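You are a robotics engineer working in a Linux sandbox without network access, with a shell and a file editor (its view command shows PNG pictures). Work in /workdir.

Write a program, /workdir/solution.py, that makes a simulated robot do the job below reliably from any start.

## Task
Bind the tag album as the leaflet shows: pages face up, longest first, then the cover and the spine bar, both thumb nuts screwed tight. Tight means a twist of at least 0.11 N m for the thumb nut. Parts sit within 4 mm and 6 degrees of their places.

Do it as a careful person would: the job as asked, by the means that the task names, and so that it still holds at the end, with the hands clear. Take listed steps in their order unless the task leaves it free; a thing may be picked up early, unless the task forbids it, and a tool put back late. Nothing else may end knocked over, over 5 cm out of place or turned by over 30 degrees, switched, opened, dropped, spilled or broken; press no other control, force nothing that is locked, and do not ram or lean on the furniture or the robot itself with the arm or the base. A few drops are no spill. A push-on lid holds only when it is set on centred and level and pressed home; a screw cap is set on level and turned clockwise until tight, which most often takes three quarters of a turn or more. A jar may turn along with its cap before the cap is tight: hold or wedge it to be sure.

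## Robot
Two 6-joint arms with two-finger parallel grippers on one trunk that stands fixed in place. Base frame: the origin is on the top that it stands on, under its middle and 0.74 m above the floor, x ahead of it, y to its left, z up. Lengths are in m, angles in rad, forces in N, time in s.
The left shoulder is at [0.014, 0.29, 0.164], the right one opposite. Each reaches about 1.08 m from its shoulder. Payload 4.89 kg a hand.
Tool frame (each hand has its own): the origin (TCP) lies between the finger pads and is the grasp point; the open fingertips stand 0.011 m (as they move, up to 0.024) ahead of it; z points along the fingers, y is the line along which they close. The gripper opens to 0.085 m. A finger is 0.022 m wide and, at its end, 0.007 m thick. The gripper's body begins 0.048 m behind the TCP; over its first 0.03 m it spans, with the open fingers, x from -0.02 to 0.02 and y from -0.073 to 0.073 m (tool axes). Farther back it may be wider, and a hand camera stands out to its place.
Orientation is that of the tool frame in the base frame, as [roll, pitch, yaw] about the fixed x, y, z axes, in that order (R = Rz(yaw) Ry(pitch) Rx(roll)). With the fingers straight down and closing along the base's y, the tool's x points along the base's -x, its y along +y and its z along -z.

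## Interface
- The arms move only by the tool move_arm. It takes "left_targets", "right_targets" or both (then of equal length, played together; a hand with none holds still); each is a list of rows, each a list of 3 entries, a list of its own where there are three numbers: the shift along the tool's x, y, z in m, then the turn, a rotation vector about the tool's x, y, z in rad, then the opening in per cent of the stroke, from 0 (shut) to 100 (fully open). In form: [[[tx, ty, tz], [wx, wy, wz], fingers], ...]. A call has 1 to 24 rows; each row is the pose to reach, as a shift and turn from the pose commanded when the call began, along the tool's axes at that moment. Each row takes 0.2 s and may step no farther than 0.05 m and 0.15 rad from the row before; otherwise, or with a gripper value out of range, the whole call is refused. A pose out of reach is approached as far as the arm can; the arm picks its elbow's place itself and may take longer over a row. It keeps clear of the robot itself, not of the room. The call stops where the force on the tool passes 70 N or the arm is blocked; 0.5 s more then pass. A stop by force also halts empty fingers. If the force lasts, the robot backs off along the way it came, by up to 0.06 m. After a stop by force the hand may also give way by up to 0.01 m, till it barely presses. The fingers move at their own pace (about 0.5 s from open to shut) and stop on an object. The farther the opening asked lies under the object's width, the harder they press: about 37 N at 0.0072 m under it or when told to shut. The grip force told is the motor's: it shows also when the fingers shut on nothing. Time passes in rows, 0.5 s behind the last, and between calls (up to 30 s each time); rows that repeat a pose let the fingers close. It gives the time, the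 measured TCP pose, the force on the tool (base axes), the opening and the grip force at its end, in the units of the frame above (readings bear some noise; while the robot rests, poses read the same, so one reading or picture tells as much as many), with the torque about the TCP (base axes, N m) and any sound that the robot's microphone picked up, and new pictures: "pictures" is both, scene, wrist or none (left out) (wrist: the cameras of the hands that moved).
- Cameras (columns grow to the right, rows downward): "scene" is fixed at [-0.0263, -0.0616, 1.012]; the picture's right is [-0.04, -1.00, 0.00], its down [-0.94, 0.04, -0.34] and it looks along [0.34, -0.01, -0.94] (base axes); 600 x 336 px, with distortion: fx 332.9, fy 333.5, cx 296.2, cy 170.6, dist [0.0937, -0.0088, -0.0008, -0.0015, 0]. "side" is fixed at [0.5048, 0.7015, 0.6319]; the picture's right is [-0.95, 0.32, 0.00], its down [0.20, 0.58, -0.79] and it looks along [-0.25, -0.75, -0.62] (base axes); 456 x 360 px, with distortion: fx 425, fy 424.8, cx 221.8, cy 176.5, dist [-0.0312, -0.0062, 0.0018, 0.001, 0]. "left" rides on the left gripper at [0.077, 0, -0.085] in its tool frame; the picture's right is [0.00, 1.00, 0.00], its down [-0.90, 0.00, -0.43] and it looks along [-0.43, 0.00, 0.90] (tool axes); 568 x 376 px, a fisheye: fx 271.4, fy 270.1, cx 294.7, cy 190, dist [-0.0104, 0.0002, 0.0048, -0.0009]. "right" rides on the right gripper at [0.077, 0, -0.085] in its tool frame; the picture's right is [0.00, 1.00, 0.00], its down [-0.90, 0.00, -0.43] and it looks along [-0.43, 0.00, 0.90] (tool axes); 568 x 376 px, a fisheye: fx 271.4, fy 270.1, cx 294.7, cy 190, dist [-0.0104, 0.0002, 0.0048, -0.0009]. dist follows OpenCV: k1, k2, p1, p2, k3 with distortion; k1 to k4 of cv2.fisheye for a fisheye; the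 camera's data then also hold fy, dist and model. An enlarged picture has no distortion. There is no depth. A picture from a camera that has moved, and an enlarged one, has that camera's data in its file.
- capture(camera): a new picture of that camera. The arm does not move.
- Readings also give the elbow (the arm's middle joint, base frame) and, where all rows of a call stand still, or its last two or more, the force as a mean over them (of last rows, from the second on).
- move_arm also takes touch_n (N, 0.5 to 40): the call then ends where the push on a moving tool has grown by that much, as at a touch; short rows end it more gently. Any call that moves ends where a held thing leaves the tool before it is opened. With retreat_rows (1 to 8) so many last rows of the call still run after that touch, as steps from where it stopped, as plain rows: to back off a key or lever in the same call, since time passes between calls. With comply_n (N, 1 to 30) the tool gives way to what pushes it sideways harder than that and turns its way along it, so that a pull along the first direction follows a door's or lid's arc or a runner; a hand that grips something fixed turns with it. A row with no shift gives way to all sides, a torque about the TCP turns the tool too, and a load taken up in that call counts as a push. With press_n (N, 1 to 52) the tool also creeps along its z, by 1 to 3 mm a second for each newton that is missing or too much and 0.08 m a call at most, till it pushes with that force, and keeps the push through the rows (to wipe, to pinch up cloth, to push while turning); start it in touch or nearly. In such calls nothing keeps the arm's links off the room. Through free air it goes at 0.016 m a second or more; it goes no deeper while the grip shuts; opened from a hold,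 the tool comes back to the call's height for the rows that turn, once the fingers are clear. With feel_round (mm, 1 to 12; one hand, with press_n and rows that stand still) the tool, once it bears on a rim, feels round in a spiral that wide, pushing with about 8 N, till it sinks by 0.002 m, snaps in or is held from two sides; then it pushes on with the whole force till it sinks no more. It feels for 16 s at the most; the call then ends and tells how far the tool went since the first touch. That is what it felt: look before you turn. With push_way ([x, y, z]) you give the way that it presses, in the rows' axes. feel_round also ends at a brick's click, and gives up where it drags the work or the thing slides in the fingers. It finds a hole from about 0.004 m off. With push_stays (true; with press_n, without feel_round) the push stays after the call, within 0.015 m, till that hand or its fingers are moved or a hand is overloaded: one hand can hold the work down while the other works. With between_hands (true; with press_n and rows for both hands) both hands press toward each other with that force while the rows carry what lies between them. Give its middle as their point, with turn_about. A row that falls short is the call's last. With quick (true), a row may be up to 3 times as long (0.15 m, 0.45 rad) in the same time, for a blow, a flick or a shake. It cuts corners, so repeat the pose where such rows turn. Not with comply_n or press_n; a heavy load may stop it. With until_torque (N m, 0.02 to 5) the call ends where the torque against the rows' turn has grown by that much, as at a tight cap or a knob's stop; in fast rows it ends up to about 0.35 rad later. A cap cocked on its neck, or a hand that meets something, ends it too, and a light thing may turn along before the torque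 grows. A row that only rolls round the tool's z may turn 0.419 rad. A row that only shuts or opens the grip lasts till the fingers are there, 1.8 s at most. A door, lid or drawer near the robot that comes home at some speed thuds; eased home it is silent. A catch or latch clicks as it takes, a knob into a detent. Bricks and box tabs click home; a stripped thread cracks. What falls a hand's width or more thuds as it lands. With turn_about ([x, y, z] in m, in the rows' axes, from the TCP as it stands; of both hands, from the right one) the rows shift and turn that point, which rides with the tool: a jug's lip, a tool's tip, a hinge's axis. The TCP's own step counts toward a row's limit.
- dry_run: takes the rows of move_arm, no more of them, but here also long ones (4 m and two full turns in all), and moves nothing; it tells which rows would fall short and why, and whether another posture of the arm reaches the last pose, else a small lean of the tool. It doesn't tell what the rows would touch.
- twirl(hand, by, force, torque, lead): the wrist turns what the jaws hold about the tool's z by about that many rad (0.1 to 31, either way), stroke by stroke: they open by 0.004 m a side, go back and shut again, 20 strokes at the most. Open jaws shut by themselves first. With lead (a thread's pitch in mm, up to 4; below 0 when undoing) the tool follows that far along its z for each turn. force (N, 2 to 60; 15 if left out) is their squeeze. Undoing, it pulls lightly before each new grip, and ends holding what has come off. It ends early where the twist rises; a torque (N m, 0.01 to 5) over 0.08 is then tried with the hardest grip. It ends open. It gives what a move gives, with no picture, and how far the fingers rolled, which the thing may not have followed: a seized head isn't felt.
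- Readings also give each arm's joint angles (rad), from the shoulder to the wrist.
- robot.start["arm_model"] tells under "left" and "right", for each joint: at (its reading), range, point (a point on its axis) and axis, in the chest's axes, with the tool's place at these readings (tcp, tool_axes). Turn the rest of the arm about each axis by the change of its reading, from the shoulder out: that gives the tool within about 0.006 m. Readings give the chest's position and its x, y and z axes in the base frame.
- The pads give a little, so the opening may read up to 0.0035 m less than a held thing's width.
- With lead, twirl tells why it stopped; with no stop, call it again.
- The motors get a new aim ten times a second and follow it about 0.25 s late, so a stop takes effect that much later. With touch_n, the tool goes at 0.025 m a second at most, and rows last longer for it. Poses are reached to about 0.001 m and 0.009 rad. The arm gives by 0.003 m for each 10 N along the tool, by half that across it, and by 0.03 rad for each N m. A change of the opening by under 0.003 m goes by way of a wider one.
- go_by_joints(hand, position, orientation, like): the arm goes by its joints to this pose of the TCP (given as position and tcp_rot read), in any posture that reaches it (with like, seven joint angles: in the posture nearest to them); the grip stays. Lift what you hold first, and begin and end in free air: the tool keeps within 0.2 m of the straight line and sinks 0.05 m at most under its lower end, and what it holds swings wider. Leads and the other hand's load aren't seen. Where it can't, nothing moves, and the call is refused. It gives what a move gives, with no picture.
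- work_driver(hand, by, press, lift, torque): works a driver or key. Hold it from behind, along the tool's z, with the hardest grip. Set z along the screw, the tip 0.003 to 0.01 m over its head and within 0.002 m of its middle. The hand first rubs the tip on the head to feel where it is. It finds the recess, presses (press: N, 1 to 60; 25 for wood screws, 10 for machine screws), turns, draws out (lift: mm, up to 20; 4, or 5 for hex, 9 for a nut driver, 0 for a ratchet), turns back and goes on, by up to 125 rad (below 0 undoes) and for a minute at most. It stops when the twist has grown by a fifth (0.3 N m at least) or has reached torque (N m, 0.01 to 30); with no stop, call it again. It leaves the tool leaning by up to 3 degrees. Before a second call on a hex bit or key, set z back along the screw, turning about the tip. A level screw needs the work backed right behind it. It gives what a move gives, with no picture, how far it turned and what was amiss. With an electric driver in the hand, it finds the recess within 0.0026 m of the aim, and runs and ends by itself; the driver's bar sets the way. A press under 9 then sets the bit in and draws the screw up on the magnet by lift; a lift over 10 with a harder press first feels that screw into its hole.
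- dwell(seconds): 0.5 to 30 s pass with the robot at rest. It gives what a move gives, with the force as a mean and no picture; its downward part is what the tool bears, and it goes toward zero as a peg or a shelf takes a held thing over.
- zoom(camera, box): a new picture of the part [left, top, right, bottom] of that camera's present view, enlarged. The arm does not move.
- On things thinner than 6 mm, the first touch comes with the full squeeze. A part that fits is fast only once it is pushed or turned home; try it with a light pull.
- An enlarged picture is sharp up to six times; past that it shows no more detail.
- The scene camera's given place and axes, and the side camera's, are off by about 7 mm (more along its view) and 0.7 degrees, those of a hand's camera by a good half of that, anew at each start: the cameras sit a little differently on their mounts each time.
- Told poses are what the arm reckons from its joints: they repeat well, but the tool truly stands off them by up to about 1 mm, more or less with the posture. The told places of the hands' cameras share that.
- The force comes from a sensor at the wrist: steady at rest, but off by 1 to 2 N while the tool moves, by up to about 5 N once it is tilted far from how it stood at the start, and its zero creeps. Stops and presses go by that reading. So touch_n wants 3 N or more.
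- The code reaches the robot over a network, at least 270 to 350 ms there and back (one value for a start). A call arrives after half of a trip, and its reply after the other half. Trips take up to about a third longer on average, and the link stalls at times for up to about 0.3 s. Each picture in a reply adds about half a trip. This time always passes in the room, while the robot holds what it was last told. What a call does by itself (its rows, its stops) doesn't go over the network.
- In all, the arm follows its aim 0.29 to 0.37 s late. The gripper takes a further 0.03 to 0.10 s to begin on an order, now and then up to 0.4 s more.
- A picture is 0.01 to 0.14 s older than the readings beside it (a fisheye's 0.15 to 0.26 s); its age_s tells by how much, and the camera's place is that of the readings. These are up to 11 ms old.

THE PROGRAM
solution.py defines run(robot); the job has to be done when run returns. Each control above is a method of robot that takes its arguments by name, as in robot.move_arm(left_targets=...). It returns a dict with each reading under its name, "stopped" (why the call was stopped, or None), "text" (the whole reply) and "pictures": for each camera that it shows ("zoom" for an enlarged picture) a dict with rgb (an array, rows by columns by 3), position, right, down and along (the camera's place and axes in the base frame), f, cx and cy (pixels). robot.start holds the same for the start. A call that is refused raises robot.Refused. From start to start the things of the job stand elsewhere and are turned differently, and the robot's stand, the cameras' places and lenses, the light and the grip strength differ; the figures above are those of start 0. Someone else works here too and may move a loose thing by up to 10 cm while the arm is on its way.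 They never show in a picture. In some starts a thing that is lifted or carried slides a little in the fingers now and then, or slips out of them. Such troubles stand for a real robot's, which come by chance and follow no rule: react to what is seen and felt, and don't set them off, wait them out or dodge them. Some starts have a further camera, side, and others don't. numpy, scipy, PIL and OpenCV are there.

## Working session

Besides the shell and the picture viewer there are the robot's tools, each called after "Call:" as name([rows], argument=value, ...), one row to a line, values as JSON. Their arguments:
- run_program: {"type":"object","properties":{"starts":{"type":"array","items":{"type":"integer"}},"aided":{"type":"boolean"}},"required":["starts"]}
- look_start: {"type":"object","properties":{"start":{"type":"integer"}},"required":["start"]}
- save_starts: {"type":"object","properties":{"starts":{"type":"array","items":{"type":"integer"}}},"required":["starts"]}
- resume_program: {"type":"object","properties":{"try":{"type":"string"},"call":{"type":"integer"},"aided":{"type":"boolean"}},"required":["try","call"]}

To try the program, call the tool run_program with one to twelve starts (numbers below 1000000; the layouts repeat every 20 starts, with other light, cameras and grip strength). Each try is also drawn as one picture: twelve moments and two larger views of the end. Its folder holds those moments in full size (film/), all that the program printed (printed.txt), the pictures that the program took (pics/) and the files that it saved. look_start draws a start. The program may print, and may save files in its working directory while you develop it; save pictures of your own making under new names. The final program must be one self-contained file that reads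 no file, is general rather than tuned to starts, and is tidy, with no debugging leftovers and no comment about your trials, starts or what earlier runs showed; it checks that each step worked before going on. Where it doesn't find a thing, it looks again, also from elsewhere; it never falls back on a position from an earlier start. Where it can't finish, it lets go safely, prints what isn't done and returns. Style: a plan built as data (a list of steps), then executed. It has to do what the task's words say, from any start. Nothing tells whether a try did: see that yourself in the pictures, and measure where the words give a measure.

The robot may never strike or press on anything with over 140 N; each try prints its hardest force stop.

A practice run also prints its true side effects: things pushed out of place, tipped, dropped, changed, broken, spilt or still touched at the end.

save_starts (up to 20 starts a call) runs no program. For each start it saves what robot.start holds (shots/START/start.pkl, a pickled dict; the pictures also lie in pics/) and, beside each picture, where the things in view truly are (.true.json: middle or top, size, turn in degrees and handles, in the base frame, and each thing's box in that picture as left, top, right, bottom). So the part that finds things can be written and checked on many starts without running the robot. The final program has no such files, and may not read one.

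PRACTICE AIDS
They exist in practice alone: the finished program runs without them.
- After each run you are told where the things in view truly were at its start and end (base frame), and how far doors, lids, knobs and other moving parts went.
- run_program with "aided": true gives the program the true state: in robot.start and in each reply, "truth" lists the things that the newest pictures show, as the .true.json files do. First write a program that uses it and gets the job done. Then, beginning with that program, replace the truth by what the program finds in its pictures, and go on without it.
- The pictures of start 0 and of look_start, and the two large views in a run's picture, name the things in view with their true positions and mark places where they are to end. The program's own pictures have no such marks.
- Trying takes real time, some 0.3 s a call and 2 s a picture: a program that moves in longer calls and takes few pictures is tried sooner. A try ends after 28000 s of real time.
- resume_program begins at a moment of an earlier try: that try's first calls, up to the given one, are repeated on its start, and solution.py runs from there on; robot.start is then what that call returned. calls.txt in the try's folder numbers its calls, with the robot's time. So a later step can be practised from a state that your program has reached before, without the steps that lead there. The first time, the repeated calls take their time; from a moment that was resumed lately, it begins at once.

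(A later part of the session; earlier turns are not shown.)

```bash
cd /workdir && cat dev/p3_hand.py dev/p4_bench.py; cat dev/debug.py dev/lab.py dev/ed.py build.sh; cat /tmp/t13.py
```

```text
# ---------------------------------------------------------------- the arms

STROKE = 0.085
SHOULDER_HEIGHT, UPPER_ARM, FOREARM = 0.164, 0.425, 0.392
WRIST_ASIDE, WRIST_AHEAD = 0.133, 0.100     # from the forearm's end to the wrist
HAND_LENGTH = 0.242                         # from the wrist to the TCP
ROLL_MARGIN = 0.3                           # kept off the ends of the last joint's range
ELBOW_ROOM = 0.045                          # an elbow that stands out farther beside its base may meet a wall
EASY_REACH = (0.39, 0.84)                   # the distances from its base at which an arm works freely
TRANSIT = 0.095                             # a TCP height at which fingers and load clear the album


class Trouble(Exception):
    """A step did not work out."""


class Hand:
    """One arm with its gripper and camera. `aim` follows the pose that is commanded."""

    def __init__(self, robot, name, readings):
        self.robot, self.name, self.readings = robot, name, readings
        self.side = 1 if name == "left" else -1
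        self.base = np.array(robot.start["arm_model"][name]["point"][0][:2])
        self.aim = self.pose
        self.opening = min(self.width, STROKE)
        self.holding = 0.0            # the width of what it holds
        self.misses = []              # places that it could not get to
        self.camera_error = ORIGIN
        self.lens = None
        self.back_height = None       # as this arm reckons it

    # readings

    def reading(self, key):
        return np.array(self.readings[f"{self.name}_{key}"], float)

    @property
    def pose(self):
        return Pose(self.reading("position"), Rotation.from_euler("xyz", self.reading("tcp_rot")).as_matrix())

    @property
    def width(self):
        return float(self.reading("width"))

    def call(self, control, **arguments):
        try:
            reply = getattr(self.robot, control)(**arguments)
        except self.robot.Refused as refusal:
            raise Trouble(f"{control} was refused: {refusal}") from None
        self.readings.update(reply)
        return reply

    # posture

    def wrist(self, pose):
        return pose.backed_off(HAND_LENGTH).p - np.r_[self.base, SHOULDER_HEIGHT]

    def plane(self, pose):
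        """The heading of the upper arm and the forearm."""
        wrist = self.wrist(pose)
        return heading_of(wrist) + self.side * np.arcsin(min(1, WRIST_ASIDE / np.linalg.norm(wrist[:2])))

    def roll(self, pose):
        """The tool's heading against the arm's, counted within the last joint's range."""
        return (heading_of(swing(pose.R[:, 2], -UP) @ pose.R[:, 0]) - self.plane(pose)) % (2 * np.pi)

    def has_room(self, pose):
        """Whether the elbow keeps in beside the arm's base, and the forearm's end well over the bench."""
        ahead, wrist = way(self.plane(pose)), self.wrist(pose)
        pitch = np.arctan2(pose.R[:, 2] @ ahead, -pose.R[2, 2])
        out, up = wrist @ ahead - WRIST_AHEAD * np.cos(pitch), wrist[2] - WRIST_AHEAD * np.sin(pitch)
        span = np.hypot(out, up)
        bend = np.arccos(np.clip((UPPER_ARM ** 2 + span ** 2 - FOREARM ** 2) / (2 * UPPER_ARM * span), -1, 1))
        elbow_out = self.side * ahead[1] * UPPER_ARM * np.cos(np.arctan2(up, out) + bend)
        return elbow_out < ELBOW_ROOM and SHOULDER_HEIGHT + up > 0.11

    def suits(self, pose):
        return ROLL_MARGIN < self.roll(pose) < 2 * np.pi - ROLL_MARGIN and self.has_room(pose)

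    def strain(self, point):
        """Zero where the arm works freely; it grows with the distance from there and with each miss."""
        radius = np.linalg.norm(point[:2] - self.base)
        misses = sum(np.linalg.norm((point - miss)[:2]) < 0.05 for miss in self.misses)
        return max(EASY_REACH[0] - radius, radius - EASY_REACH[1], 0) + misses

    # paths

    def arc(self, start, end, step):
        """Poses round the arm's base from start to end, rolling the way that the wrist can."""
        ends = []
        for pose in (start, end):
            out = pose.p[:2] - self.base
            ends.append(np.r_[np.linalg.norm(out), heading_of(out), pose.p[2], self.plane(pose) + self.roll(pose),
                              rotvec(swing(-UP, pose.R[:, 2]))])
        span = ends[1] - ends[0]
        length = np.linalg.norm([span[0], span[1] * max(ends[0][0], ends[1][0]), span[2]])
        count = int(max(length / step, (abs(span[3]) + np.linalg.norm(span[4:])) / 0.14)) + 1
        poses = []
        for share in np.linspace(0, 1, count + 1)[1:]:
            radius, bearing, z, heading, *lean = ends[0] + share * span
            poses.append(Pose(np.r_[self.base, z] + radius * way(bearing), turn(lean) @ fingers_down(heading)))
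        return poses

    def route(self, end):
        """The way to a pose: a point straight up, an arc, and the pose, straight down from its end."""
        near = np.linalg.norm((end.p - self.aim.p)[:2]) < 0.02 and np.linalg.norm(rotvec(self.aim.R.T @ end.R)) < 0.2
        start, over = (pose if near else pose.at_height(max(pose.p[2], TRANSIT)) for pose in (self.aim, end))
        return [start, *self.arc(start, over, 0.03 if self.holding else 0.04), end]

    def rows(self, poses):
        """The rows for these poses; a turn that passes a half turn is counted on."""
        back, spin, rows = self.aim.inverse(), np.zeros(3), []
        for pose in (back @ pose for pose in poses):
            short = rotvec(pose.R)
            long = short * (1 - 2 * np.pi / (np.linalg.norm(short) + 1e-12))
            spin = long if np.linalg.norm(long - spin) < np.linalg.norm(short - spin) else short
            rows.append([pose.p.tolist(), spin.tolist(), float(np.clip(100 * self.opening / STROKE, 0, 100))])
        return rows

    def reaches(self, path):
        """Whether the arm can follow these poses."""
        if not self.suits(path[-1]) or not all(map(self.has_room, path[1:])):
            return False
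        samples = [path[0], *path[-3:0:-(len(path) // 20 + 1)][::-1], *path[-2:]]
        return "fall short" not in self.robot.dry_run(**{f"{self.name}_targets": self.rows(samples)})["text"]

    # motion

    def play(self, poses, **options):
        """Runs through the poses and tells why the arm stopped early, if it did."""
        for first in range(0, len(poses), 24):
            batch = poses[first:first + 24]
            went = np.linalg.norm(batch[-1].p - self.aim.p) > 2 * MM
            targets = {f"{self.name}_targets": self.rows(batch)}
            stopped = self.call("move_arm", **targets, pictures="none", **options)["stopped"]
            off = batch[-1].inverse() @ self.pose
            if stopped or np.linalg.norm(off.p) > 2.5 * MM:
                self.aim = self.pose
            else:
                self.aim = batch[-1].nudged(0.25 * went * np.r_[off.p, rotvec(off.R)])
            if self.width < self.holding - 2.5 * MM:
                self.holding = 0.0
                raise Trouble("the part slipped out of the fingers")
            if stopped:
                return stopped
        return None

    def line(self, end, step=0.03, rest=0, **options):
        poses = between(self.aim, end, step)
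        return self.play(poses + poses[-1:] * rest, **options)

    def arrived(self, end, stopped):
        if stopped or np.linalg.norm(self.pose.p - end.p) > 4 * MM:
            self.misses.append(end.p)
            raise Trouble(f"the {self.name} hand did not get to {end.p.round(3)}: {stopped or 'out of reach'}")

    def move(self, end, **options):
        self.arrived(end, self.line(end, **options))

    def rise(self, z=TRANSIT):
        if self.pose.p[2] < z - 2 * MM:
            self.move(self.aim.at_height(z))

    def travel(self, end):
        """Goes up, over and down to a pose, and comes to rest there."""
        start, *arc, _ = self.route(end)
        if start.p[2] > self.aim.p[2] + 2 * MM:
            self.move(start)
            _, *arc, _ = self.route(end)
        self.arrived(arc[-1], self.play(arc + arc[-1:]))
        if arc[-1].p[2] > end.p[2] + MM:
            self.move(end, rest=1)

    def set_fingers(self, opening):
        self.opening = opening
        self.play([self.aim] * 3)

    def stand_by(self):
        """Goes to a place over its own side of the bench."""
        self.travel(Pose(np.array([0.40, 0.2 * self.side, 0.3]), fingers_down(np.pi)))

    def park(self):
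        """Goes up so high that the other arm can work beneath it."""
        self.stand_by()
        self.travel(Pose(np.array([0.45, 0.2 * self.side, 0.55]), fingers_down(np.pi)))

    def twirl(self, angle, torque, pitch):
        """Screws in what stands between the fingers, until the twist rises to that torque at the latest."""
        self.call("twirl", hand=self.name, by=angle, force=15, torque=torque, lead=pitch / MM)
        self.aim, self.opening = self.pose, self.width

    def wrench(self, enough):
        """Turns what stands between the fingers clockwise with the hardest grip; gives the twist that it bore.

        The twist swings as the flats of a nut pass the pads, and a single high reading counts for less.
        """
        opening = self.opening
        self.play(self.arc(self.aim, Pose(self.aim.p, fingers_down(self.plane(self.aim) + 2.0)), 0.03))
        zero = np.mean([self.call("dwell", seconds=0.5)[f"{self.name}_torque"][2] for _ in range(3)])
        self.set_fingers(0)
        highest = borne = 0.0
        for _ in range(12):
            self.play([self.aim.nudged([0, 0, 0, 0, 0, 0.12])])
            twist = self.reading("torque")[2] - zero
            highest, borne = max(highest, twist), max(borne, min(highest, twist), twist - 0.04)
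            if borne > enough:
                break
        self.set_fingers(opening)
        return borne

    # camera

    def look(self, points, margin):
        """An enlarged picture of these points and of a margin round them."""
        if not self.lens:
            whole = View(self.call("capture", camera=self.name)["pictures"][self.name], ORIGIN, self.pose, self.width)
            self.lens = whole, self.pose.inverse() @ whole.told
        whole, mount = self.lens
        corners = np.array([[x, y, 0] for x in (-margin, margin) for y in (-margin, margin)])
        region = (np.reshape(points, (-1, 1, 3)) + corners).reshape(-1, 3)
        pixels = whole.project(region, self.pose @ mount @ self.camera_error)
        size = np.array(whole.rgb.shape[1::-1])
        low = np.clip(pixels.min(axis=0), 0, size - 40)
        high = np.clip(pixels.max(axis=0), low + 40, size)
        reply = self.call("zoom", camera=self.name, box=[int(v) for v in np.r_[low, high]])
        return View(reply["pictures"]["zoom"], self.camera_error, self.pose, self.width)


# ---------------------------------------------------------------- looking, gripping and carrying

SWEEPS = [[(0.32, y, 0.20) for y in (-0.20, -0.03, 0.14, 0.31)],      # where the TCP stands for a search
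          [(0.28, y, 0.23) for y in (0.36, 0.22, 0.08, -0.06)] + [(0.40, y, 0.22) for y in (0.05, -0.12, -0.30)]]
MID_BENCH = np.array([0.36, 0.03, 0.02])
GLANCES = (0, 0.4, -0.4, 0.8, -0.8)     # how the hand is turned for another look at a thing
LEAST_LEAN, MOST_LEAN = -0.43, 0.70     # beyond these the camera or the wrist comes too near the bench
CARRY_FLOOR = 0.032                     # a load passes over the loose parts at this height
PLAY = 0.010                            # by how much the open fingers stand wider than a part

# The foot of the robot's mast, and the near rim of the board in the axes of the back.
MAST = np.concatenate([[[x, y, 0.1] for x in np.linspace(-0.1, 0.08, 23) for y in np.linspace(-0.032, 0.032, 9)],
                       circle(0.055, 0.045, sides=48), circle(0.025, 0.14), circle(0.02, 0.2)])
BOARD_RIM = np.array([[x, y, -0.006] for x in np.arange(-0.47, 0.33, 0.005) for y in (0.130, 0.122, 0.114)])


def struck(pose, opening, points):
    """Which points the hand would meet on its way along the fingers to this pose."""
    half = opening / 2
    boxes = [(-0.012, 0.012, half - MM, half + 0.009, tip_depth(opening) - 0.004),      # fingers
             (-0.020, 0.020, half, half + 0.030, -0.015),                               # knuckles
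             (-0.040, 0.040, 0, 0.073, -0.045),                                         # body
             (0.040, 0.110, 0, 0.035, -0.055)]                                          # camera
    x, y, z = pose.inverse().at(points).T
    return np.any([(x > x0) & (x < x1) & (abs(y) >= y0) & (abs(y) < y1) & (z < front)
                   for x0, x1, y0, y1, front in boxes], axis=0)


class Bench:
    """What is known of the things on the bench, and the means to look at them and to move them."""

    def __init__(self, robot):
        readings = dict(robot.start)
        self.hand, self.other = (Hand(robot, name, readings) for name in ("right", "left"))
        self.back = None
        self.plates = []          # in the order in which they are bound
        self.stacked = 0
        self.nuts = []            # loose ones, where they were last seen
        self.capped = set()       # the posts that bear a nut
        self.far_limit = 0.56     # the leaflet and a shelf stand behind the parts
        self.load = self.held = None
        self.doubts = 0           # looks that showed nothing
        self.fumbles = 0          # grips that failed

    # room

    def fixtures(self):
        """Points on what stands tall."""
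        slope = [[self.far_limit + z / 2, y, z] for y in np.arange(-0.5, 0.5, 0.02) for z in np.arange(0, 0.2, 0.02)]
        return np.concatenate([slope, MAST])

    def obstacles(self, but):
        """Points on all that the hand should keep off."""
        points = [self.fixtures()]
        if self.back:
            points += [self.back.at(BOARD_RIM), self.back.at(face_points(LIP - BACK_LENGTH, LIP, 0))]
            points += [self.back.at(circle(NUT_RADIUS if y in self.capped else 0.003, z, y, 12))
                       for y in POSTS for z in np.arange(0, POST_HEIGHT + 0.006, 0.004)]
        points += [plate.supports for plate in self.plates]
        points += [thing.pose.at(thing.bulk) for thing in self.plates + self.nuts if thing is not but]
        return np.concatenate(points)

    def choose(self, options, opening, but=None, skip=0):
        """Of (cost, poses) options, the poses of the cheapest that is clear and in reach, or None."""
        hand, obstacles, fixtures = self.hand, self.obstacles(but), self.fixtures()
        options = [(cost + 10 * struck(poses[-1], opening, obstacles).any(), poses) for cost, poses in options
                   if hand.suits(poses[-1]) and not struck(poses[-1], opening, fixtures).any()]
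        ranked = [poses for _, poses in sorted(options, key=lambda option: option[0])][:50]
        skip %= max(len(ranked), 1)
        for poses in ranked[skip:] + ranked[:skip]:
            path = hand.route(poses[0]) + poses[1:]
            hits = np.array([struck(pose, opening, fixtures) for pose in path])
< truncated lines 303-418 >
...t(self.stacked)
            return find_plate(plate, view, [plate.pose] + [seat.shifted(z * UP) for z in (0, 0.003, 0.006)])
        middle, heading = plate.pose.at(plate.centre), plate.pose.heading
        self.use_hand_at(middle)
        if plate.kind == "bar":
            heading = min(heading, heading + np.pi, key=lambda side: self.roll_cost(Pose(middle, fingers_down(side))))
        return find_plate(plate, self.view_of(plate.pose.at(plate.corners()), 0.025, heading), [plate.pose])

    def locate_plate(self, plate):
        """Measures a plate from close by, after a search if it is not where it was."""
        for _ in range(3):
            expected = plate.pose.at(plate.centre)
            pose = self.close_look(plate)
            if pose and np.linalg.norm((pose.at(plate.centre) - expected)[:2]) < 0.04:
                plate.pose = pose
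                return
            if not pose:
                self.doubts += 1
                pose = next(filter(None, (find_plate(plate, view) for view in self.search(expected))), None)
            if not pose:
                break
            plate.pose = pose
        raise Trouble(f"{plate} is not to be found")

    def loose_spots(self, view):
        """Where the view seems to show nuts that are not on a post."""
        on_posts = [self.back.at([0, y, POST_HEIGHT]) for y in self.capped]
        return [spot for spot in nut_spots(view, on_posts) if spot[0] < self.far_limit + 0.03]

    def note_nuts(self, spots):
        """Lists the places of loose nuts, those that were seen most often first."""
        groups = sorted(clusters(spots, np.array, 0.025), key=len, reverse=True)
        self.nuts = [Nut(level(np.median(group, axis=0), 0)) for group in groups]

    def nut_places(self):
        """Places to look for a nut: where one was seen, round that, and then all over the bench."""
        while self.nuts:
            last = self.nuts.pop(0).pose.p
            yield last
            yield from self.loose_spots(self.view_round(last))
        for stations in SWEEPS:
            self.note_nuts([spot for view in self.sweep(stations) for spot in self.loose_spots(view)])
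            while self.nuts:
                yield self.nuts.pop(0).pose.p

    def locate_nut(self, goal):
        """Finds a loose nut and puts it first in the list; gives the view that shows it."""
        for place in self.nut_places():
            self.use_hand_at(place, goal)
            spots = self.loose_spots(self.view_of([place], 0.06, self.back.heading))
            for spot in sorted(spots, key=lambda spot: np.linalg.norm(spot - place))[:3]:
                view = self.hand.look([spot], 0.018)
                pose = find_nut(view, spot)
                if pose:
                    self.nuts = [Nut(pose)] + [nut for nut in self.nuts if np.linalg.norm(nut.pose.p - pose.p) > 0.02]
                    return view
        self.doubts += 1
        raise Trouble("no loose nut is to be found")

    # handling

    def grip(self, thing, grasp, width):
        """Feels its way down to the grasp, shuts the fingers and checks that they hold that width."""
        hand = self.hand
        self.fumbles += 1
        hand.opening = width + PLAY
        hand.move(grasp.backed_off(0.02), step=0.015)
        if hand.line(grasp, step=0.004, touch_n=4):
            if (grasp.inverse() @ hand.pose).p[2] < -5.5 * MM:
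                raise Trouble("something is in the fingers' way")
            hand.line(hand.aim.backed_off(tip_depth(width) - tip_depth(width + PLAY) + 0.5 * MM))
        hand.set_fingers(width - 0.0065)
        if abs(hand.width - width) > 0.0035:
            raise Trouble("the fingers have not caught the part")
        hand.holding = hand.width
        self.load, self.held, self.fumbles = thing, hand.pose.inverse() @ thing.pose, 0

    def let_go(self):
        hand = self.hand
        self.load.pose = hand.pose @ self.held
        self.load, hand.holding = None, 0.0
        hand.set_fingers(min(hand.width + PLAY, STROKE))

    def carry(self, *stations):
        """Takes the load through these places, low over the bench and higher only near the album."""
        hand = self.hand
        tips = [[x, y * (hand.width / 2 + 0.008), tip_depth(hand.width)] for x in (-0.011, 0.011) for y in (-1, 1)]
        bulk = np.concatenate([self.held.at(self.load.bulk), tips])
        top = self.back.p[2] + POST_HEIGHT + (0.012 if self.capped else 0.005)

        def at_safe_height(pose):
            points = pose.at(bulk)
            off = abs(self.back.inverse().at(points) - BACK_CORNERS.mean(axis=0))[:, :2]
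            gap = np.linalg.norm(np.maximum(off - [BACK_LENGTH / 2, WIDTH / 2], 0), axis=1).min()
            return pose.shifted((np.interp(gap, [0.025, 0.065], [top, CARRY_FLOOR]) - points[:, 2].min()) * UP)

        lifted = hand.aim.backed_off(0.015)
        path = [lifted.at_height(max(lifted.p[2], at_safe_height(lifted).p[2]))]
        hand.move(path[0], step=0.015)
        for station in stations:
            path += [at_safe_height(pose) for pose in hand.arc(path[-1], station.at_height(path[-1].p[2]), 0.025)]
        rows = [pose for one, other in zip(path, path[1:]) for pose in between(one, other, 0.03)]
        hand.arrived(path[-1], hand.play(rows + rows[-1:]))

    def set_down(self, options, opening):
        """Carries the load to the best of these tool poses, lowers it there until it touches and lets go."""
        poses = self.choose([(cost, [tool.at_height(TRANSIT), tool]) for cost, tool in options], opening, self.load)
        if not poses:
            raise Trouble("there is no place in reach to put the part down")
        self.carry(poses[-1])
        self.hand.line(poses[-1].shifted(-0.012 * UP), step=0.004, touch_n=3)
        self.let_go()
        self.hand.move(self.hand.aim.backed_off(0.03))

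    def put_plate_back(self):
        """Lays the plate in hand on the ribs that it came from."""
        plate = self.load
        face = self.held @ TURNED_OVER if self.held.R[2, 2] > 0 else self.held
        tools = [plate.home @ spin @ face.inverse() for spin in (ORIGIN, level([2 * plate.centre[0], 0, 0], np.pi))]
        tools = [pose for tool in tools for pose in (tool, Pose(tool.p, fingers_down(tool.heading)))]
        self.set_down([(rank, tool) for rank, tool in enumerate(tools) if tool.tilt > np.pi - 0.45], WIDTH + PLAY)

    def stand_nut_up(self):
        """Sets the nut in hand down where both hands can get at it, as upright as a lean of the hand allows."""
        axis = self.held.R[:, 2]
        lean = np.clip(np.arctan2(axis[0], -axis[2]), LEAST_LEAN, MOST_LEAN)
        options = []
        for plate in self.plates[:-1]:
            spot = plate.home.at(plate.centre - [0, 0, 0.004])
            crowded = any(np.linalg.norm(other.pose.p - spot) < 0.05 for other in self.nuts[1:])
            strain = self.hand.strain(spot) + self.other.strain(spot)
            cost = 5 * crowded + 30 * strain + 10 * abs(spot[0] - MID_BENCH[0])
            for heading in plate.home.heading + np.arange(4) * np.pi / 2:
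                axes = fingers_down(heading, lean)
                tool = Pose(spot - axes @ self.held.p, axes)
                options.append((cost + np.linalg.norm(spot - self.load.pose.p) + self.roll_cost(tool), tool))
        self.set_down(options, 2 * NUT_RADIUS + PLAY)


# ======== development only ========
import pickle, traceback, time as _time
np.set_printoptions(precision=4, suppress=True, linewidth=200)
_LOG = []; _R = {}; _CAP = 1300
def _show(P):
    return 'None' if P is None else f"{(P.p*1000).round(1)} hd {np.degrees(P.heading):.1f} tilt {np.degrees(P.tilt):.1f}"
import builtins
_DBG = []
def _say(*a): _DBG.append(f"[{_R.get('L',{}).get('clock',0):.0f}s #{_R.get('n',0)}] " + ' '.join(map(str, a)))
def print(t):
    _say(t)
    if not t.startswith('done'): builtins.print(_DBG[-1][:160] if 'Traceback' not in t else t[-600:])
_call = Hand.call
def _c(self, control, **kw):
    _R['L'] = self.readings; _R['n'] = _R.get('n', 0) + 1
    if self.readings.get('clock', 0) > _CAP: raise RuntimeError('time cap')
    r = _call(self, control, **kw)
    if f'{self.name}_torque' in r and control in ('move_arm', 'dwell'): _R.setdefault('tq', []).append((r[f'{self.name}_torque'][2], r[f'{self.name}_gripper_force']))
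    if r.get('stopped'): _say('STOP', control, r['stopped'][:110].replace('the force on the tool changed by as much as was asked; the commanded pose now', 'TOUCH'), self.pose.p, 'w', self.width)
    for l in r['text'].split('\n'):
        if 'sound' in l or 'heard' in l or 'thud' in l: _say('SOUND', l[:150])
    return r
Hand.call = _c
_look = Hand.look
def _l(self, points, margin):
    v = _look(self, points, margin)
    import inspect
    tag = '/'.join(f.function for f in inspect.stack()[1:4][::-1])
    _LOG.append(dict(tag=f"{len(_LOG)} {tag}", hand=self.name, pic={k: x for k, x in v.data.items() if k != 'rgb'}, png=cv2.imencode('.png', v.rgb)[1], tool=(v.tool.p, v.tool.R),
                     truth=self.readings.get('truth'), width=self.width, err=(self.camera_error.p, self.camera_error.R)))
    return v
Hand.look = _l
def _truth(name, near):
    T = [t for t in (_R['L'].get('truth') or []) if t['name'] in name]
    if not T or near is None: return ''
    t = min(T, key=lambda t: np.linalg.norm(np.array(t['centre']) - near))
    return f"err {((near - t['centre'])*1000).round(1)} true yaw {t['yaw']} tilt {t['tilt']}"
_bf = best_fit
def best_fit(*a, **k):
    _R['m'] = _bf(*a, **k); return _R['m']
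_fp = find_plate
def find_plate(plate, view, guesses=()):
    P = _fp(plate, view, guesses)
    _say(f'pic{len(_LOG)-1}', plate, _show(P), f"sup {_R['m'].support:.2f}", _truth(('album page', 'album cover', 'spine bar'), P and P.at(plate.centre))); return P
_fn = fit_nut
def fit_nut(views, guesses, reach):
    P = _fn(views, guesses, reach)
    _say(f'pic{len(_LOG)-1} nut', _show(P), f"sup {_R['m'].support:.2f}", _truth(('thumb nut',), P and P.p)); return P
_ce = camera_error
def camera_error(*a):
    e, m = _ce(*a); _say('calib', len(a[0]), (e.p*1000).round(2), np.degrees(rotvec(e.R)).round(2), f'misfit {m*1000:.2f}'); return e, m
def _wrap(cls, name, after=None):
    f = getattr(cls, name)
    def g(self, *a, **k):
        r = f(self, *a, **k)
        _say(name, after(self, r) if after else ''); return r
    setattr(cls, name, g)
_wrap(Bench, 'view_album', lambda s, r: f"back {_show(s.back)} sup {_R['m'].support:.2f}")
_wrap(Bench, 'grip', lambda s, r: f"tcp {_show(s.hand.pose)} w {s.hand.width} F {s.hand.reading('gripper_force')} held {_show(s.held)}")
_wrap(Bench, 'let_go', lambda s, r: f"tcp {_show(s.hand.pose)} held {_show(s.held)}")
_wrap(Bench, 'carry', lambda s, r: f"tcp {_show(s.hand.pose)}")
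_wrap(Job, 'measure_back', lambda s, r: str([(str(p), p.colour is not None and p.colour.round(2).tolist()) for p in s.plates]) + f' far {s.far_limit:.3f}')
_wrap(Hand, 'wrench', lambda s, r: f'{r:.3f} readings {[t for t, f in _R.get("tq", [])[-16:]]} F {_R["tq"][-2][1]}')
_wrap(Bench, 'change_hands', lambda s, r: s.hand.name)
_wrap(Bench, 'note_nuts', lambda s, r: str([(n.pose.p*1000).round().tolist() for n in s.nuts]))
_wrap(Bench, 'stand_nut_up')
_wrap(Bench, 'put_plate_back')
_wrap(Job, 'feel_top', lambda s, r: r)
_wrap(Job, 'settle')
_wrap(Job, 'turn_over')
_wrap(Job, 'feel_for_hole')
_wrap(Job, 'check_post', lambda s, r: _show(r))
_wrap(Hand, 'twirl', lambda s, r: f"{r} rolled {s.readings.get('fingers rolled')} strokes {s.readings.get('strokes')} tcp {_show(s.pose)}")
_ch = Bench.choose
def _choose(self, options, *a, **k):
    n = [0]; f = Hand.reaches
    def g(h, *p): n[0] += 1; return f(h, *p)
    Hand.reaches = g
    try: r = _ch(self, options, *a, **k)
    finally: Hand.reaches = f
    _R['n'] += n[0]
    if n[0] != 1 or not r: _say('choose: tried', n[0], r and _show(r[-1]))
    return r
Bench.choose = _choose
_run = run
def run(robot):
    try: _run(robot)
    except Exception: print(traceback.format_exc())
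    finally: pickle.dump(_LOG, open('log.pkl', 'wb')); open('dbg.txt', 'w').write('\n'.join(_DBG)); builtins.print('last:', _DBG[-1][:100])
import sys,glob; sys.path.insert(0,'/workdir/dev')
from logs import *; from mont import mont
for f in sorted(glob.glob('/workdir/dev/p[12]*.py')): exec(compile(open(f).read(),f,'exec'))
np.set_printoptions(precision=4,suppress=True,linewidth=170)
def view(e,err=None):
    return View(e['pic'],err or ORIGIN,Pose(*e['tool']),e['width'])
def draw(v,edges,pose,im=None,col=(0,255,0),k=2):
    if im is None: im=cv2.resize(np.ascontiguousarray(v.rgb[...,::-1]),None,fx=k,fy=k,interpolation=cv2.INTER_CUBIC)
    r=match_edges(edges,pose,v,0.3*MM)
    if r is None: return im
    for p,w in zip(v.project(pose.at(r[0])),r[3]):
        cv2.circle(im,tuple(int(x) for x in np.round(((p+0.5)*k-0.5)*16)),20,col if w>0.4 else (0,0,255),-1,cv2.LINE_AA,4)
    return im
def things(e,name,size=None): return [t for t in e['truth'] if t['name']==name and (size is None or t['size'][0]==size)]
def show(P): return f"{(P.p*1000).round(2)} hd {np.degrees(P.heading):.2f} n {np.degrees(P.R[:2,2]).round(2)}"
import json
def plain(run,n,opening=0.085):
    d=json.load(open(f'/workdir/runs/{run}/pics/{n:03d}_zoom.json')); d['rgb']=cv2.imread(f'/workdir/runs/{run}/pics/{n:03d}_zoom.png')[...,::-1].copy()
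    return View(d,ORIGIN,Pose(np.array(d['position'])+[0,0,1.0],np.eye(3)@turn([0,-np.pi/2,0])),0.5)
MOUNT=Pose(np.array([0.077,0,-0.085]),turn(rotvec(np.column_stack([[0,1,0],[-0.9023,0,-0.4312],[-0.4312,0,0.9023]]))))
def plain(run,n,opening=0.085):
    d=json.load(open(f'/workdir/runs/{run}/pics/{n:03d}_zoom.json')); d['rgb']=cv2.imread(f'/workdir/runs/{run}/pics/{n:03d}_zoom.png')[...,::-1].copy()
    v=View(d,ORIGIN,ORIGIN,opening); v.tool=v.told@MOUNT.inverse(); return v
def sub(path, start, end, new):
    s=open(path).read(); i=s.index(start); j=s.index(end,i)
    open(path,'w').write(s[:i]+new+s[j:])
def rep(path, old, new):
    s=open(path).read(); assert s.count(old)==1,(old,s.count(old)); open(path,'w').write(s.replace(old,new))
G='dev/p1_geometry.py'; F='dev/p2a_fit.py'; P='dev/p2b_parts.py'; H='dev/p3_hand.py'; J='dev/p5_job.py'; B='dev/p4_bench.py'; D='dev/debug.py'
#!/bin/bash
# build.sh [extra files]: joins the parts into solution.py
cd /workdir; cat dev/p1_geometry.py dev/p2a_fit.py dev/p2b_parts.py dev/p3_hand.py dev/p4_bench.py dev/p5_job.py "$@" > solution.py
python3 -c "import solution" && wc -l solution.py
exec(open('dev/lab.py').read())
L=load('025_start55')
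for a,b in ((7,18),(18,29),(40,44)):
    V=[view(e,Pose(*e['err'])) for e in L[a:b]]; seen=[]
    for i,v in enumerate(V):
        ps=labelled_plates(v); seen+=ps
        print(a+i,[(p.kind[0],round(p.length*1000),(p.pose.p[:2]*1000).round().tolist(),p.colour.round(2).tolist()) for p in ps])
    print([(g[0].kind,len(g),round(1000*np.median([p.length for p in g]))) for g in clusters(seen,lambda p:p.colour,0.2)])
    p=find_back(V[:4]); print('back',p and show(p))
```

```bash
cd /workdir && mkdir -p keep/d4 && cp dev/p*.py keep/d4/ && sed -n 68,200p dev/p4_bench.py
```

```text
        options = [(cost + 10 * struck(poses[-1], opening, obstacles).any(), poses) for cost, poses in options
                   if hand.suits(poses[-1]) and not struck(poses[-1], opening, fixtures).any()]
        ranked = [poses for _, poses in sorted(options, key=lambda option: option[0])][:50]
        skip %= max(len(ranked), 1)
        for poses in ranked[skip:] + ranked[:skip]:
            path = hand.route(poses[0]) + poses[1:]
            hits = np.array([struck(pose, opening, fixtures) for pose in path])
            if not np.any(hits & ~hits[0]) and hand.reaches(path):
                return poses
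        return None

    def out_of_reach(self, point, what):
        self.hand.misses.append(point)
        return Trouble(f"{what} is out of the {self.hand.name} hand's reach")

    def roll_cost(self, pose):
        """Grows with the wrist's roll between this pose and the one over the album."""
        return 0.05 * abs(self.hand.roll(pose) - self.hand.roll(self.over_album()))

    def over_album(self, spin=0.0):
        spot = self.back @ level([0, 0, 0], spin)
        return Pose(spot.at([-0.055, 0, 0]), fingers_down(spot.heading)).at_height(TRANSIT)

    def change_hands(self):
        self.hand.park()
        self.hand, self.other = self.other, self.hand
        self.hand.stand_by()
        if self.hand.back_height:
            self.back = self.back.at_height(self.hand.back_height)
            self.view_album()

    def use_hand_at(self, point, goal=None):
        """Changes hands if the other one is better placed to work there, and then at the goal."""
        def strain(hand):
            return hand.strain(point) + (0 if goal is None else 0.3 * hand.strain(goal))

        if strain(self.other) < strain(self.hand) - 0.015:
            self.change_hands()

    # looking

    @property
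    def glance(self):
        return GLANCES[self.doubts % len(GLANCES)]

    def view_of(self, points, margin, heading, z=TRANSIT):
        """Goes over these points, with the camera as near that heading as may be, and looks."""
        middle = np.mean(points, axis=0)
        options = []
        for aside in (0, 0.05, 0.1):
            for spin in np.arange(-5, 7) * np.pi / 6:
                side = heading + self.glance + spin
                pose = Pose(middle - aside * way(side), fingers_down(side)).at_height(z)
                options.append((abs(spin) + 30 * aside, [pose]))
        poses = self.choose(options, STROKE)
        if not poses:
            raise self.out_of_reach(middle, f"a view of {middle.round(2)}")
        self.hand.opening = STROKE
        self.hand.travel(poses[0])
        return self.hand.look(points, margin)

    def view_round(self, point):
        return self.view_of([point], 0.14, np.pi / 2, z=0.17)

    def sweep(self, stations):
        """Views that together cover the bench."""
        for x, y, z in stations:
            station = Pose(np.array([x, y, z]), fingers_down(np.pi / 2))
            poses = self.choose([(shift, [station.shifted([shift, 0, 0])]) for shift in (0, 0.04, 0.08)], STROKE)
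            if poses:
                self.hand.opening = STROKE
                self.hand.travel(poses[0])
                yield self.hand.look([[x - 0.29, y - 0.1, 0.01], [x + 0.22, y + 0.16, 0.01]], 0)

    def search(self, point):
        """Ever more views: first round a point, then of the whole bench, then from other places."""
        yield self.view_round(point)
        for stations in SWEEPS:
            yield from self.sweep(stations)

    def view_album(self):
        """Looks at the spine end and follows the posts, for the back has some play in its brackets."""
        self.hand.opening = max(self.hand.opening, 0.065)
        self.hand.travel(self.over_album(self.glance))
        view = self.hand.look(self.back.at([[0, 0, POST_HEIGHT], [-0.085, 0, THICKNESS * self.stacked]]), 0.035)
        self.follow_posts(view)
        return view

    def follow_posts(self, view):
        """Fits the back to the tips of its bare posts; tells whether they show."""
        bare = [y for y in POSTS if y not in self.capped]
        if not bare:
            return False
        guesses = [self.back @ level([x * MM, y * MM, 0], 0) for x in (-1.5, 0, 1.5) for y in (-1.5, 0, 1.5)]
        slack = (0.005, 0.005, 0.0001, 0.001, 0.001, 0.03 if len(bare) > 1 else 0.001)
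        match = best_fit(post_edges(bare, 0.007), [view], guesses, 0.8 * MM, slack, tries=9)
        if match.support > 0.6:
            self.back = level(match.pose.p, match.pose.heading)
        return match.support > 0.6

    def locate_album(self):
        """Makes sure of the album's place; if it has been shifted, finds it by its uppermost sheet."""
        known, view = self.back, self.view_album()
        if self.follow_posts(view):
            return
        top = self.plates[min(self.stacked, len(self.plates) - 1) - 1] if self.stacked else None
        for view in chain([view], self.search(known.p)):
            pose = find_plate(top, view, [top.pose]) if top else find_back([view])
            if pose and pose.tilt < 0.1:
                self.back = level(pose.p, pose.heading).at_height(known.p[2])
                if self.follow_posts(self.view_album()) or top:
                    for index, plate in enumerate(self.plates[:self.stacked]):
                        plate.pose = self.seat(index)
                    return
                self.back = known

    def seat(self, index):
        return self.back @ level((index + 1) * THICKNESS * UP, 0)

    def close_look(self, plate):
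        """The plate's pose as seen from over the place where it should be, or None."""
        if np.linalg.norm((plate.pose.p - self.back.p)[:2]) < 0.005:
            view, seat = self.view_album(), self.seat(self.stacked)
            return find_plate(plate, view, [plate.pose] + [seat.shifted(z * UP) for z in (0, 0.003, 0.006)])
        middle, heading = plate.pose.at(plate.centre), plate.pose.heading
        self.use_hand_at(middle)
        if plate.kind == "bar":
            heading = min(heading, heading + np.pi, key=lambda side: self.roll_cost(Pose(middle, fingers_down(side))))
        return find_plate(plate, self.view_of(plate.pose.at(plate.corners()), 0.025, heading), [plate.pose])

    def locate_plate(self, plate):
        """Measures a plate from close by, after a search if it is not where it was."""
        for _ in range(3):
```

```bash
cd /workdir && python3 /tmp/t13.py; ls runs | tail -50; nproc
```

```text
7 [('p', 140, [404.0, -63.0], [-0.28999999165534973, 0.36000001430511475, -0.07999999821186066]), ('p', 120, [304.0, -72.0], [0.3799999952316284, -0.009999999776482582, -0.3700000047683716]), ('p', 161, [204.0, -52.0], [-0.029999999329447746, -0.23999999463558197, 0.27000001072883606])]
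8 [('p', 120, [304.0, -73.0], [0.5400000214576721, -0.07000000029802322, -0.4699999988079071]), ('c', 100, [390.0, 132.0], [-0.029999999329447746, -0.019999999552965164, 0.05000000074505806]), ('p', 139, [405.0, -65.0], [-0.2800000011920929, 0.3700000047683716, -0.09000000357627869])]
9 [('c', 100, [389.0, 133.0], [-0.029999999329447746, -0.019999999552965164, 0.05999999865889549]), ('p', 120, [303.0, -73.0], [0.5199999809265137, -0.05999999865889549, -0.46000000834465027]), ('p', 138, [404.0, -66.0], [-0.27000001072883606, 0.36000001430511475, -0.09000000357627869]), ('p', 109, [406.0, 353.0], [0.20999999344348907, -0.2199999988079071, 0.019999999552965164])]
10 [('p', 149, [304.0, 373.0], [-0.4300000071525574, -0.09000000357627869, 0.5299999713897705]), ('p', 130, [203.0, 363.0], [0.25, 0.1899999976158142, -0.4399999976158142]), ('p', 109, [405.0, 352.0], [0.20999999344348907, -0.23000000417232513, 0.009999999776482582]), ('c', 101, [388.0, 133.0], [-0.029999999329447746, -0.019999999552965164, 0.05000000074505806])]
11 [('p', 149, [304.0, 372.0], [-0.4300000071525574, -0.10000000149011612, 0.5299999713897705]), ('p', 130, [203.0, 362.0], [0.3199999928474426, 0.20999999344348907, -0.5299999713897705]), ('p', 110, [407.0, 350.0], [0.2199999988079071, -0.23000000417232513, 0.009999999776482582]), ('c', 100, [387.0, 135.0], [-0.029999999329447746, -0.019999999552965164, 0.05000000074505806])]
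12 [('p', 149, [304.0, 372.0], [-0.4399999976158142, -0.09000000357627869, 0.5299999713897705]), ('p', 130, [204.0, 363.0], [0.20999999344348907, 0.20999999344348907, -0.41999998688697815]), ('p', 110, [405.0, 352.0], [0.17000000178813934, -0.20000000298023224, 0.03999999910593033])]
13 [('c', 99, [388.0, 133.0], [-0.03999999910593033, -0.019999999552965164, 0.05999999865889549]), ('p', 120, [303.0, -73.0], [0.5400000214576721, -0.07000000029802322, -0.4699999988079071]), ('p', 160, [203.0, -55.0], [-0.07999999821186066, -0.3100000023841858, 0.38999998569488525])]
14 [('p', 119, [304.0, -73.0], [0.550000011920929, -0.07000000029802322, -0.4699999988079071]), ('c', 100, [390.0, 132.0], [-0.029999999329447746, -0.019999999552965164, 0.05999999865889549]), ('p', 139, [405.0, -64.0], [-0.2800000011920929, 0.3799999952316284, -0.09000000357627869]), ('p', 160, [202.0, -54.0], [-0.009999999776482582, -0.23000000417232513, 0.25])]
15 [('p', 120, [302.0, -76.0], [0.5099999904632568, -0.05000000074505806, -0.46000000834465027]), ('p', 140, [403.0, -63.0], [-0.2800000011920929, 0.3700000047683716, -0.09000000357627869]), ('c', 100, [390.0, 132.0], [-0.029999999329447746, -0.019999999552965164, 0.05999999865889549])]
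16 [('p', 120, [303.0, -73.0], [0.5199999809265137, -0.05999999865889549, -0.4699999988079071]), ('p', 140, [404.0, -63.0], [-0.28999999165534973, 0.3799999952316284, -0.07999999821186066]), ('p', 160, [203.0, -52.0], [-0.07000000029802322, -0.3100000023841858, 0.3799999952316284])]
17 []
[('page', 6, 139), ('page', 5, 120), ('page', 4, 160), ('page', 2, 119), ('cover', 7, 100), ('page', 4, 109), ('page', 3, 149), ('page', 3, 130)]
back [274.27 167.97  13.23] hd 89.67 n [ 0.04 -0.02]
18 [('p', 120, [304.0, -72.0], [0.3700000047683716, -0.0, -0.3700000047683716]), ('p', 140, [404.0, -63.0], [-0.28999999165534973, 0.36000001430511475, -0.07999999821186066]), ('p', 161, [204.0, -52.0], [-0.019999999552965164, -0.23999999463558197, 0.27000001072883606])]
19 [('p', 120, [304.0, -73.0], [0.5400000214576721, -0.07000000029802322, -0.46000000834465027]), ('c', 100, [390.0, 132.0], [-0.029999999329447746, -0.019999999552965164, 0.05999999865889549]), ('p', 139, [405.0, -65.0], [-0.2800000011920929, 0.3700000047683716, -0.09000000357627869])]
20 [('c', 99, [389.0, 133.0], [-0.03999999910593033, -0.019999999552965164, 0.05999999865889549]), ('p', 120, [303.0, -72.0], [0.5299999713897705, -0.05999999865889549, -0.46000000834465027]), ('p', 139, [404.0, -67.0], [-0.27000001072883606, 0.36000001430511475, -0.09000000357627869]), ('p', 109, [406.0, 353.0], [0.20999999344348907, -0.2199999988079071, 0.019999999552965164])]
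21 [('p', 150, [304.0, 372.0], [-0.4300000071525574, -0.10000000149011612, 0.5299999713897705]), ('p', 130, [203.0, 363.0], [0.20999999344348907, 0.20999999344348907, -0.41999998688697815]), ('p', 110, [405.0, 352.0], [0.20999999344348907, -0.23000000417232513, 0.009999999776482582]), ('c', 100, [388.0, 133.0], [-0.029999999329447746, -0.019999999552965164, 0.05000000074505806])]
22 [('p', 149, [304.0, 372.0], [-0.4300000071525574, -0.10000000149011612, 0.5299999713897705]), ('p', 129, [203.0, 361.0], [0.3199999928474426, 0.20999999344348907, -0.5199999809265137]), ('p', 110, [406.0, 350.0], [0.2199999988079071, -0.23000000417232513, 0.009999999776482582]), ('c', 100, [387.0, 133.0], [-0.019999999552965164, -0.019999999552965164, 0.05000000074505806])]
23 [('c', 100, [388.0, 134.0], [-0.029999999329447746, -0.019999999552965164, 0.05000000074505806]), ('p', 150, [304.0, 372.0], [-0.4399999976158142, -0.09000000357627869, 0.5299999713897705]), ('p', 131, [204.0, 363.0], [0.2199999988079071, 0.20999999344348907, -0.4300000071525574]), ('p', 110, [405.0, 352.0], [0.1899999976158142, -0.20999999344348907, 0.029999999329447746])]
24 [('c', 100, [388.0, 133.0], [-0.03999999910593033, -0.019999999552965164, 0.05999999865889549]), ('p', 120, [303.0, -73.0], [0.5400000214576721, -0.07000000029802322, -0.46000000834465027]), ('p', 159, [202.0, -55.0], [-0.07999999821186066, -0.3100000023841858, 0.38999998569488525])]
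25 [('p', 120, [304.0, -73.0], [0.5400000214576721, -0.07000000029802322, -0.4699999988079071]), ('c', 100, [390.0, 132.0], [-0.029999999329447746, -0.019999999552965164, 0.05999999865889549]), ('p', 139, [405.0, -64.0], [-0.28999999165534973, 0.3799999952316284, -0.09000000357627869]), ('p', 159, [202.0, -54.0], [-0.05000000074505806, -0.25999999046325684, 0.3100000023841858])]
26 [('p', 140, [403.0, -63.0], [-0.2800000011920929, 0.3700000047683716, -0.09000000357627869]), ('p', 120, [302.0, -76.0], [0.49000000953674316, -0.029999999329447746, -0.44999998807907104]), ('c', 99, [390.0, 133.0], [-0.03999999910593033, -0.019999999552965164, 0.05999999865889549])]
27 [('p', 120, [303.0, -72.0], [0.5199999809265137, -0.05999999865889549, -0.46000000834465027]), ('p', 140, [404.0, -63.0], [-0.28999999165534973, 0.3700000047683716, -0.07999999821186066]), ('p', 159, [202.0, -52.0], [-0.07000000029802322, -0.3100000023841858, 0.3799999952316284])]
28 []
[('page', 4, 120), ('page', 6, 139), ('page', 4, 159), ('page', 3, 120), ('cover', 8, 100), ('page', 4, 110), ('page', 3, 150), ('page', 3, 130)]
back [274.4  168.09  13.17] hd 89.66 n [ 0.03 -0.  ]
40 [('p', 140, [405.0, -63.0], [-0.28999999165534973, 0.36000001430511475, -0.07999999821186066]), ('p', 120, [304.0, -72.0], [0.38999998569488525, -0.019999999552965164, -0.3799999952316284]), ('p', 160, [204.0, -52.0], [-0.03999999910593033, -0.25, 0.28999999165534973])]
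41 [('p', 120, [304.0, -73.0], [0.5400000214576721, -0.07000000029802322, -0.4699999988079071]), ('c', 100, [390.0, 132.0], [-0.029999999329447746, -0.019999999552965164, 0.05999999865889549]), ('p', 140, [405.0, -65.0], [-0.2800000011920929, 0.3700000047683716, -0.09000000357627869])]
42 [('c', 100, [389.0, 133.0], [-0.029999999329447746, -0.019999999552965164, 0.05999999865889549]), ('p', 121, [303.0, -73.0], [0.5199999809265137, -0.05999999865889549, -0.46000000834465027]), ('p', 138, [404.0, -66.0], [-0.27000001072883606, 0.3499999940395355, -0.09000000357627869]), ('p', 110, [406.0, 353.0], [0.20999999344348907, -0.2199999988079071, 0.019999999552965164])]
43 [('p', 149, [304.0, 372.0], [-0.4300000071525574, -0.10000000149011612, 0.5299999713897705]), ('p', 130, [203.0, 362.0], [0.20999999344348907, 0.20999999344348907, -0.41999998688697815]), ('p', 110, [405.0, 351.0], [0.20999999344348907, -0.23000000417232513, 0.009999999776482582]), ('c', 100, [388.0, 133.0], [-0.029999999329447746, -0.019999999552965164, 0.05000000074505806])]
[('page', 3, 140), ('page', 3, 120), ('page', 1, 160), ('cover', 3, 100), ('page', 2, 110), ('page', 1, 149), ('page', 1, 130)]
back [274.16 168.    13.24] hd 89.71 n [0.05 0.01]
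014_start1
015_start1
016_start0
016_start1
016_start10
016_start15
016_start16
016_start17
016_start6
016_start9
017_start0
018_start6
019_start6
020_start6
021_start0
021_start16
022_start0
022_start12
022_start15
022_start16
022_start3
022_start4
022_start5
022_start6
022_start7
022_start9
023_start0
023_start4
024_start21
024_start22
024_start24
024_start28
024_start30
024_start31
024_start33
024_start34
024_start38
024_start39
025_start34
025_start42
025_start45
025_start47
025_start49
025_start52
025_start55
025_start56
025_start57
025_start60
025_start63
025_start66
2
```

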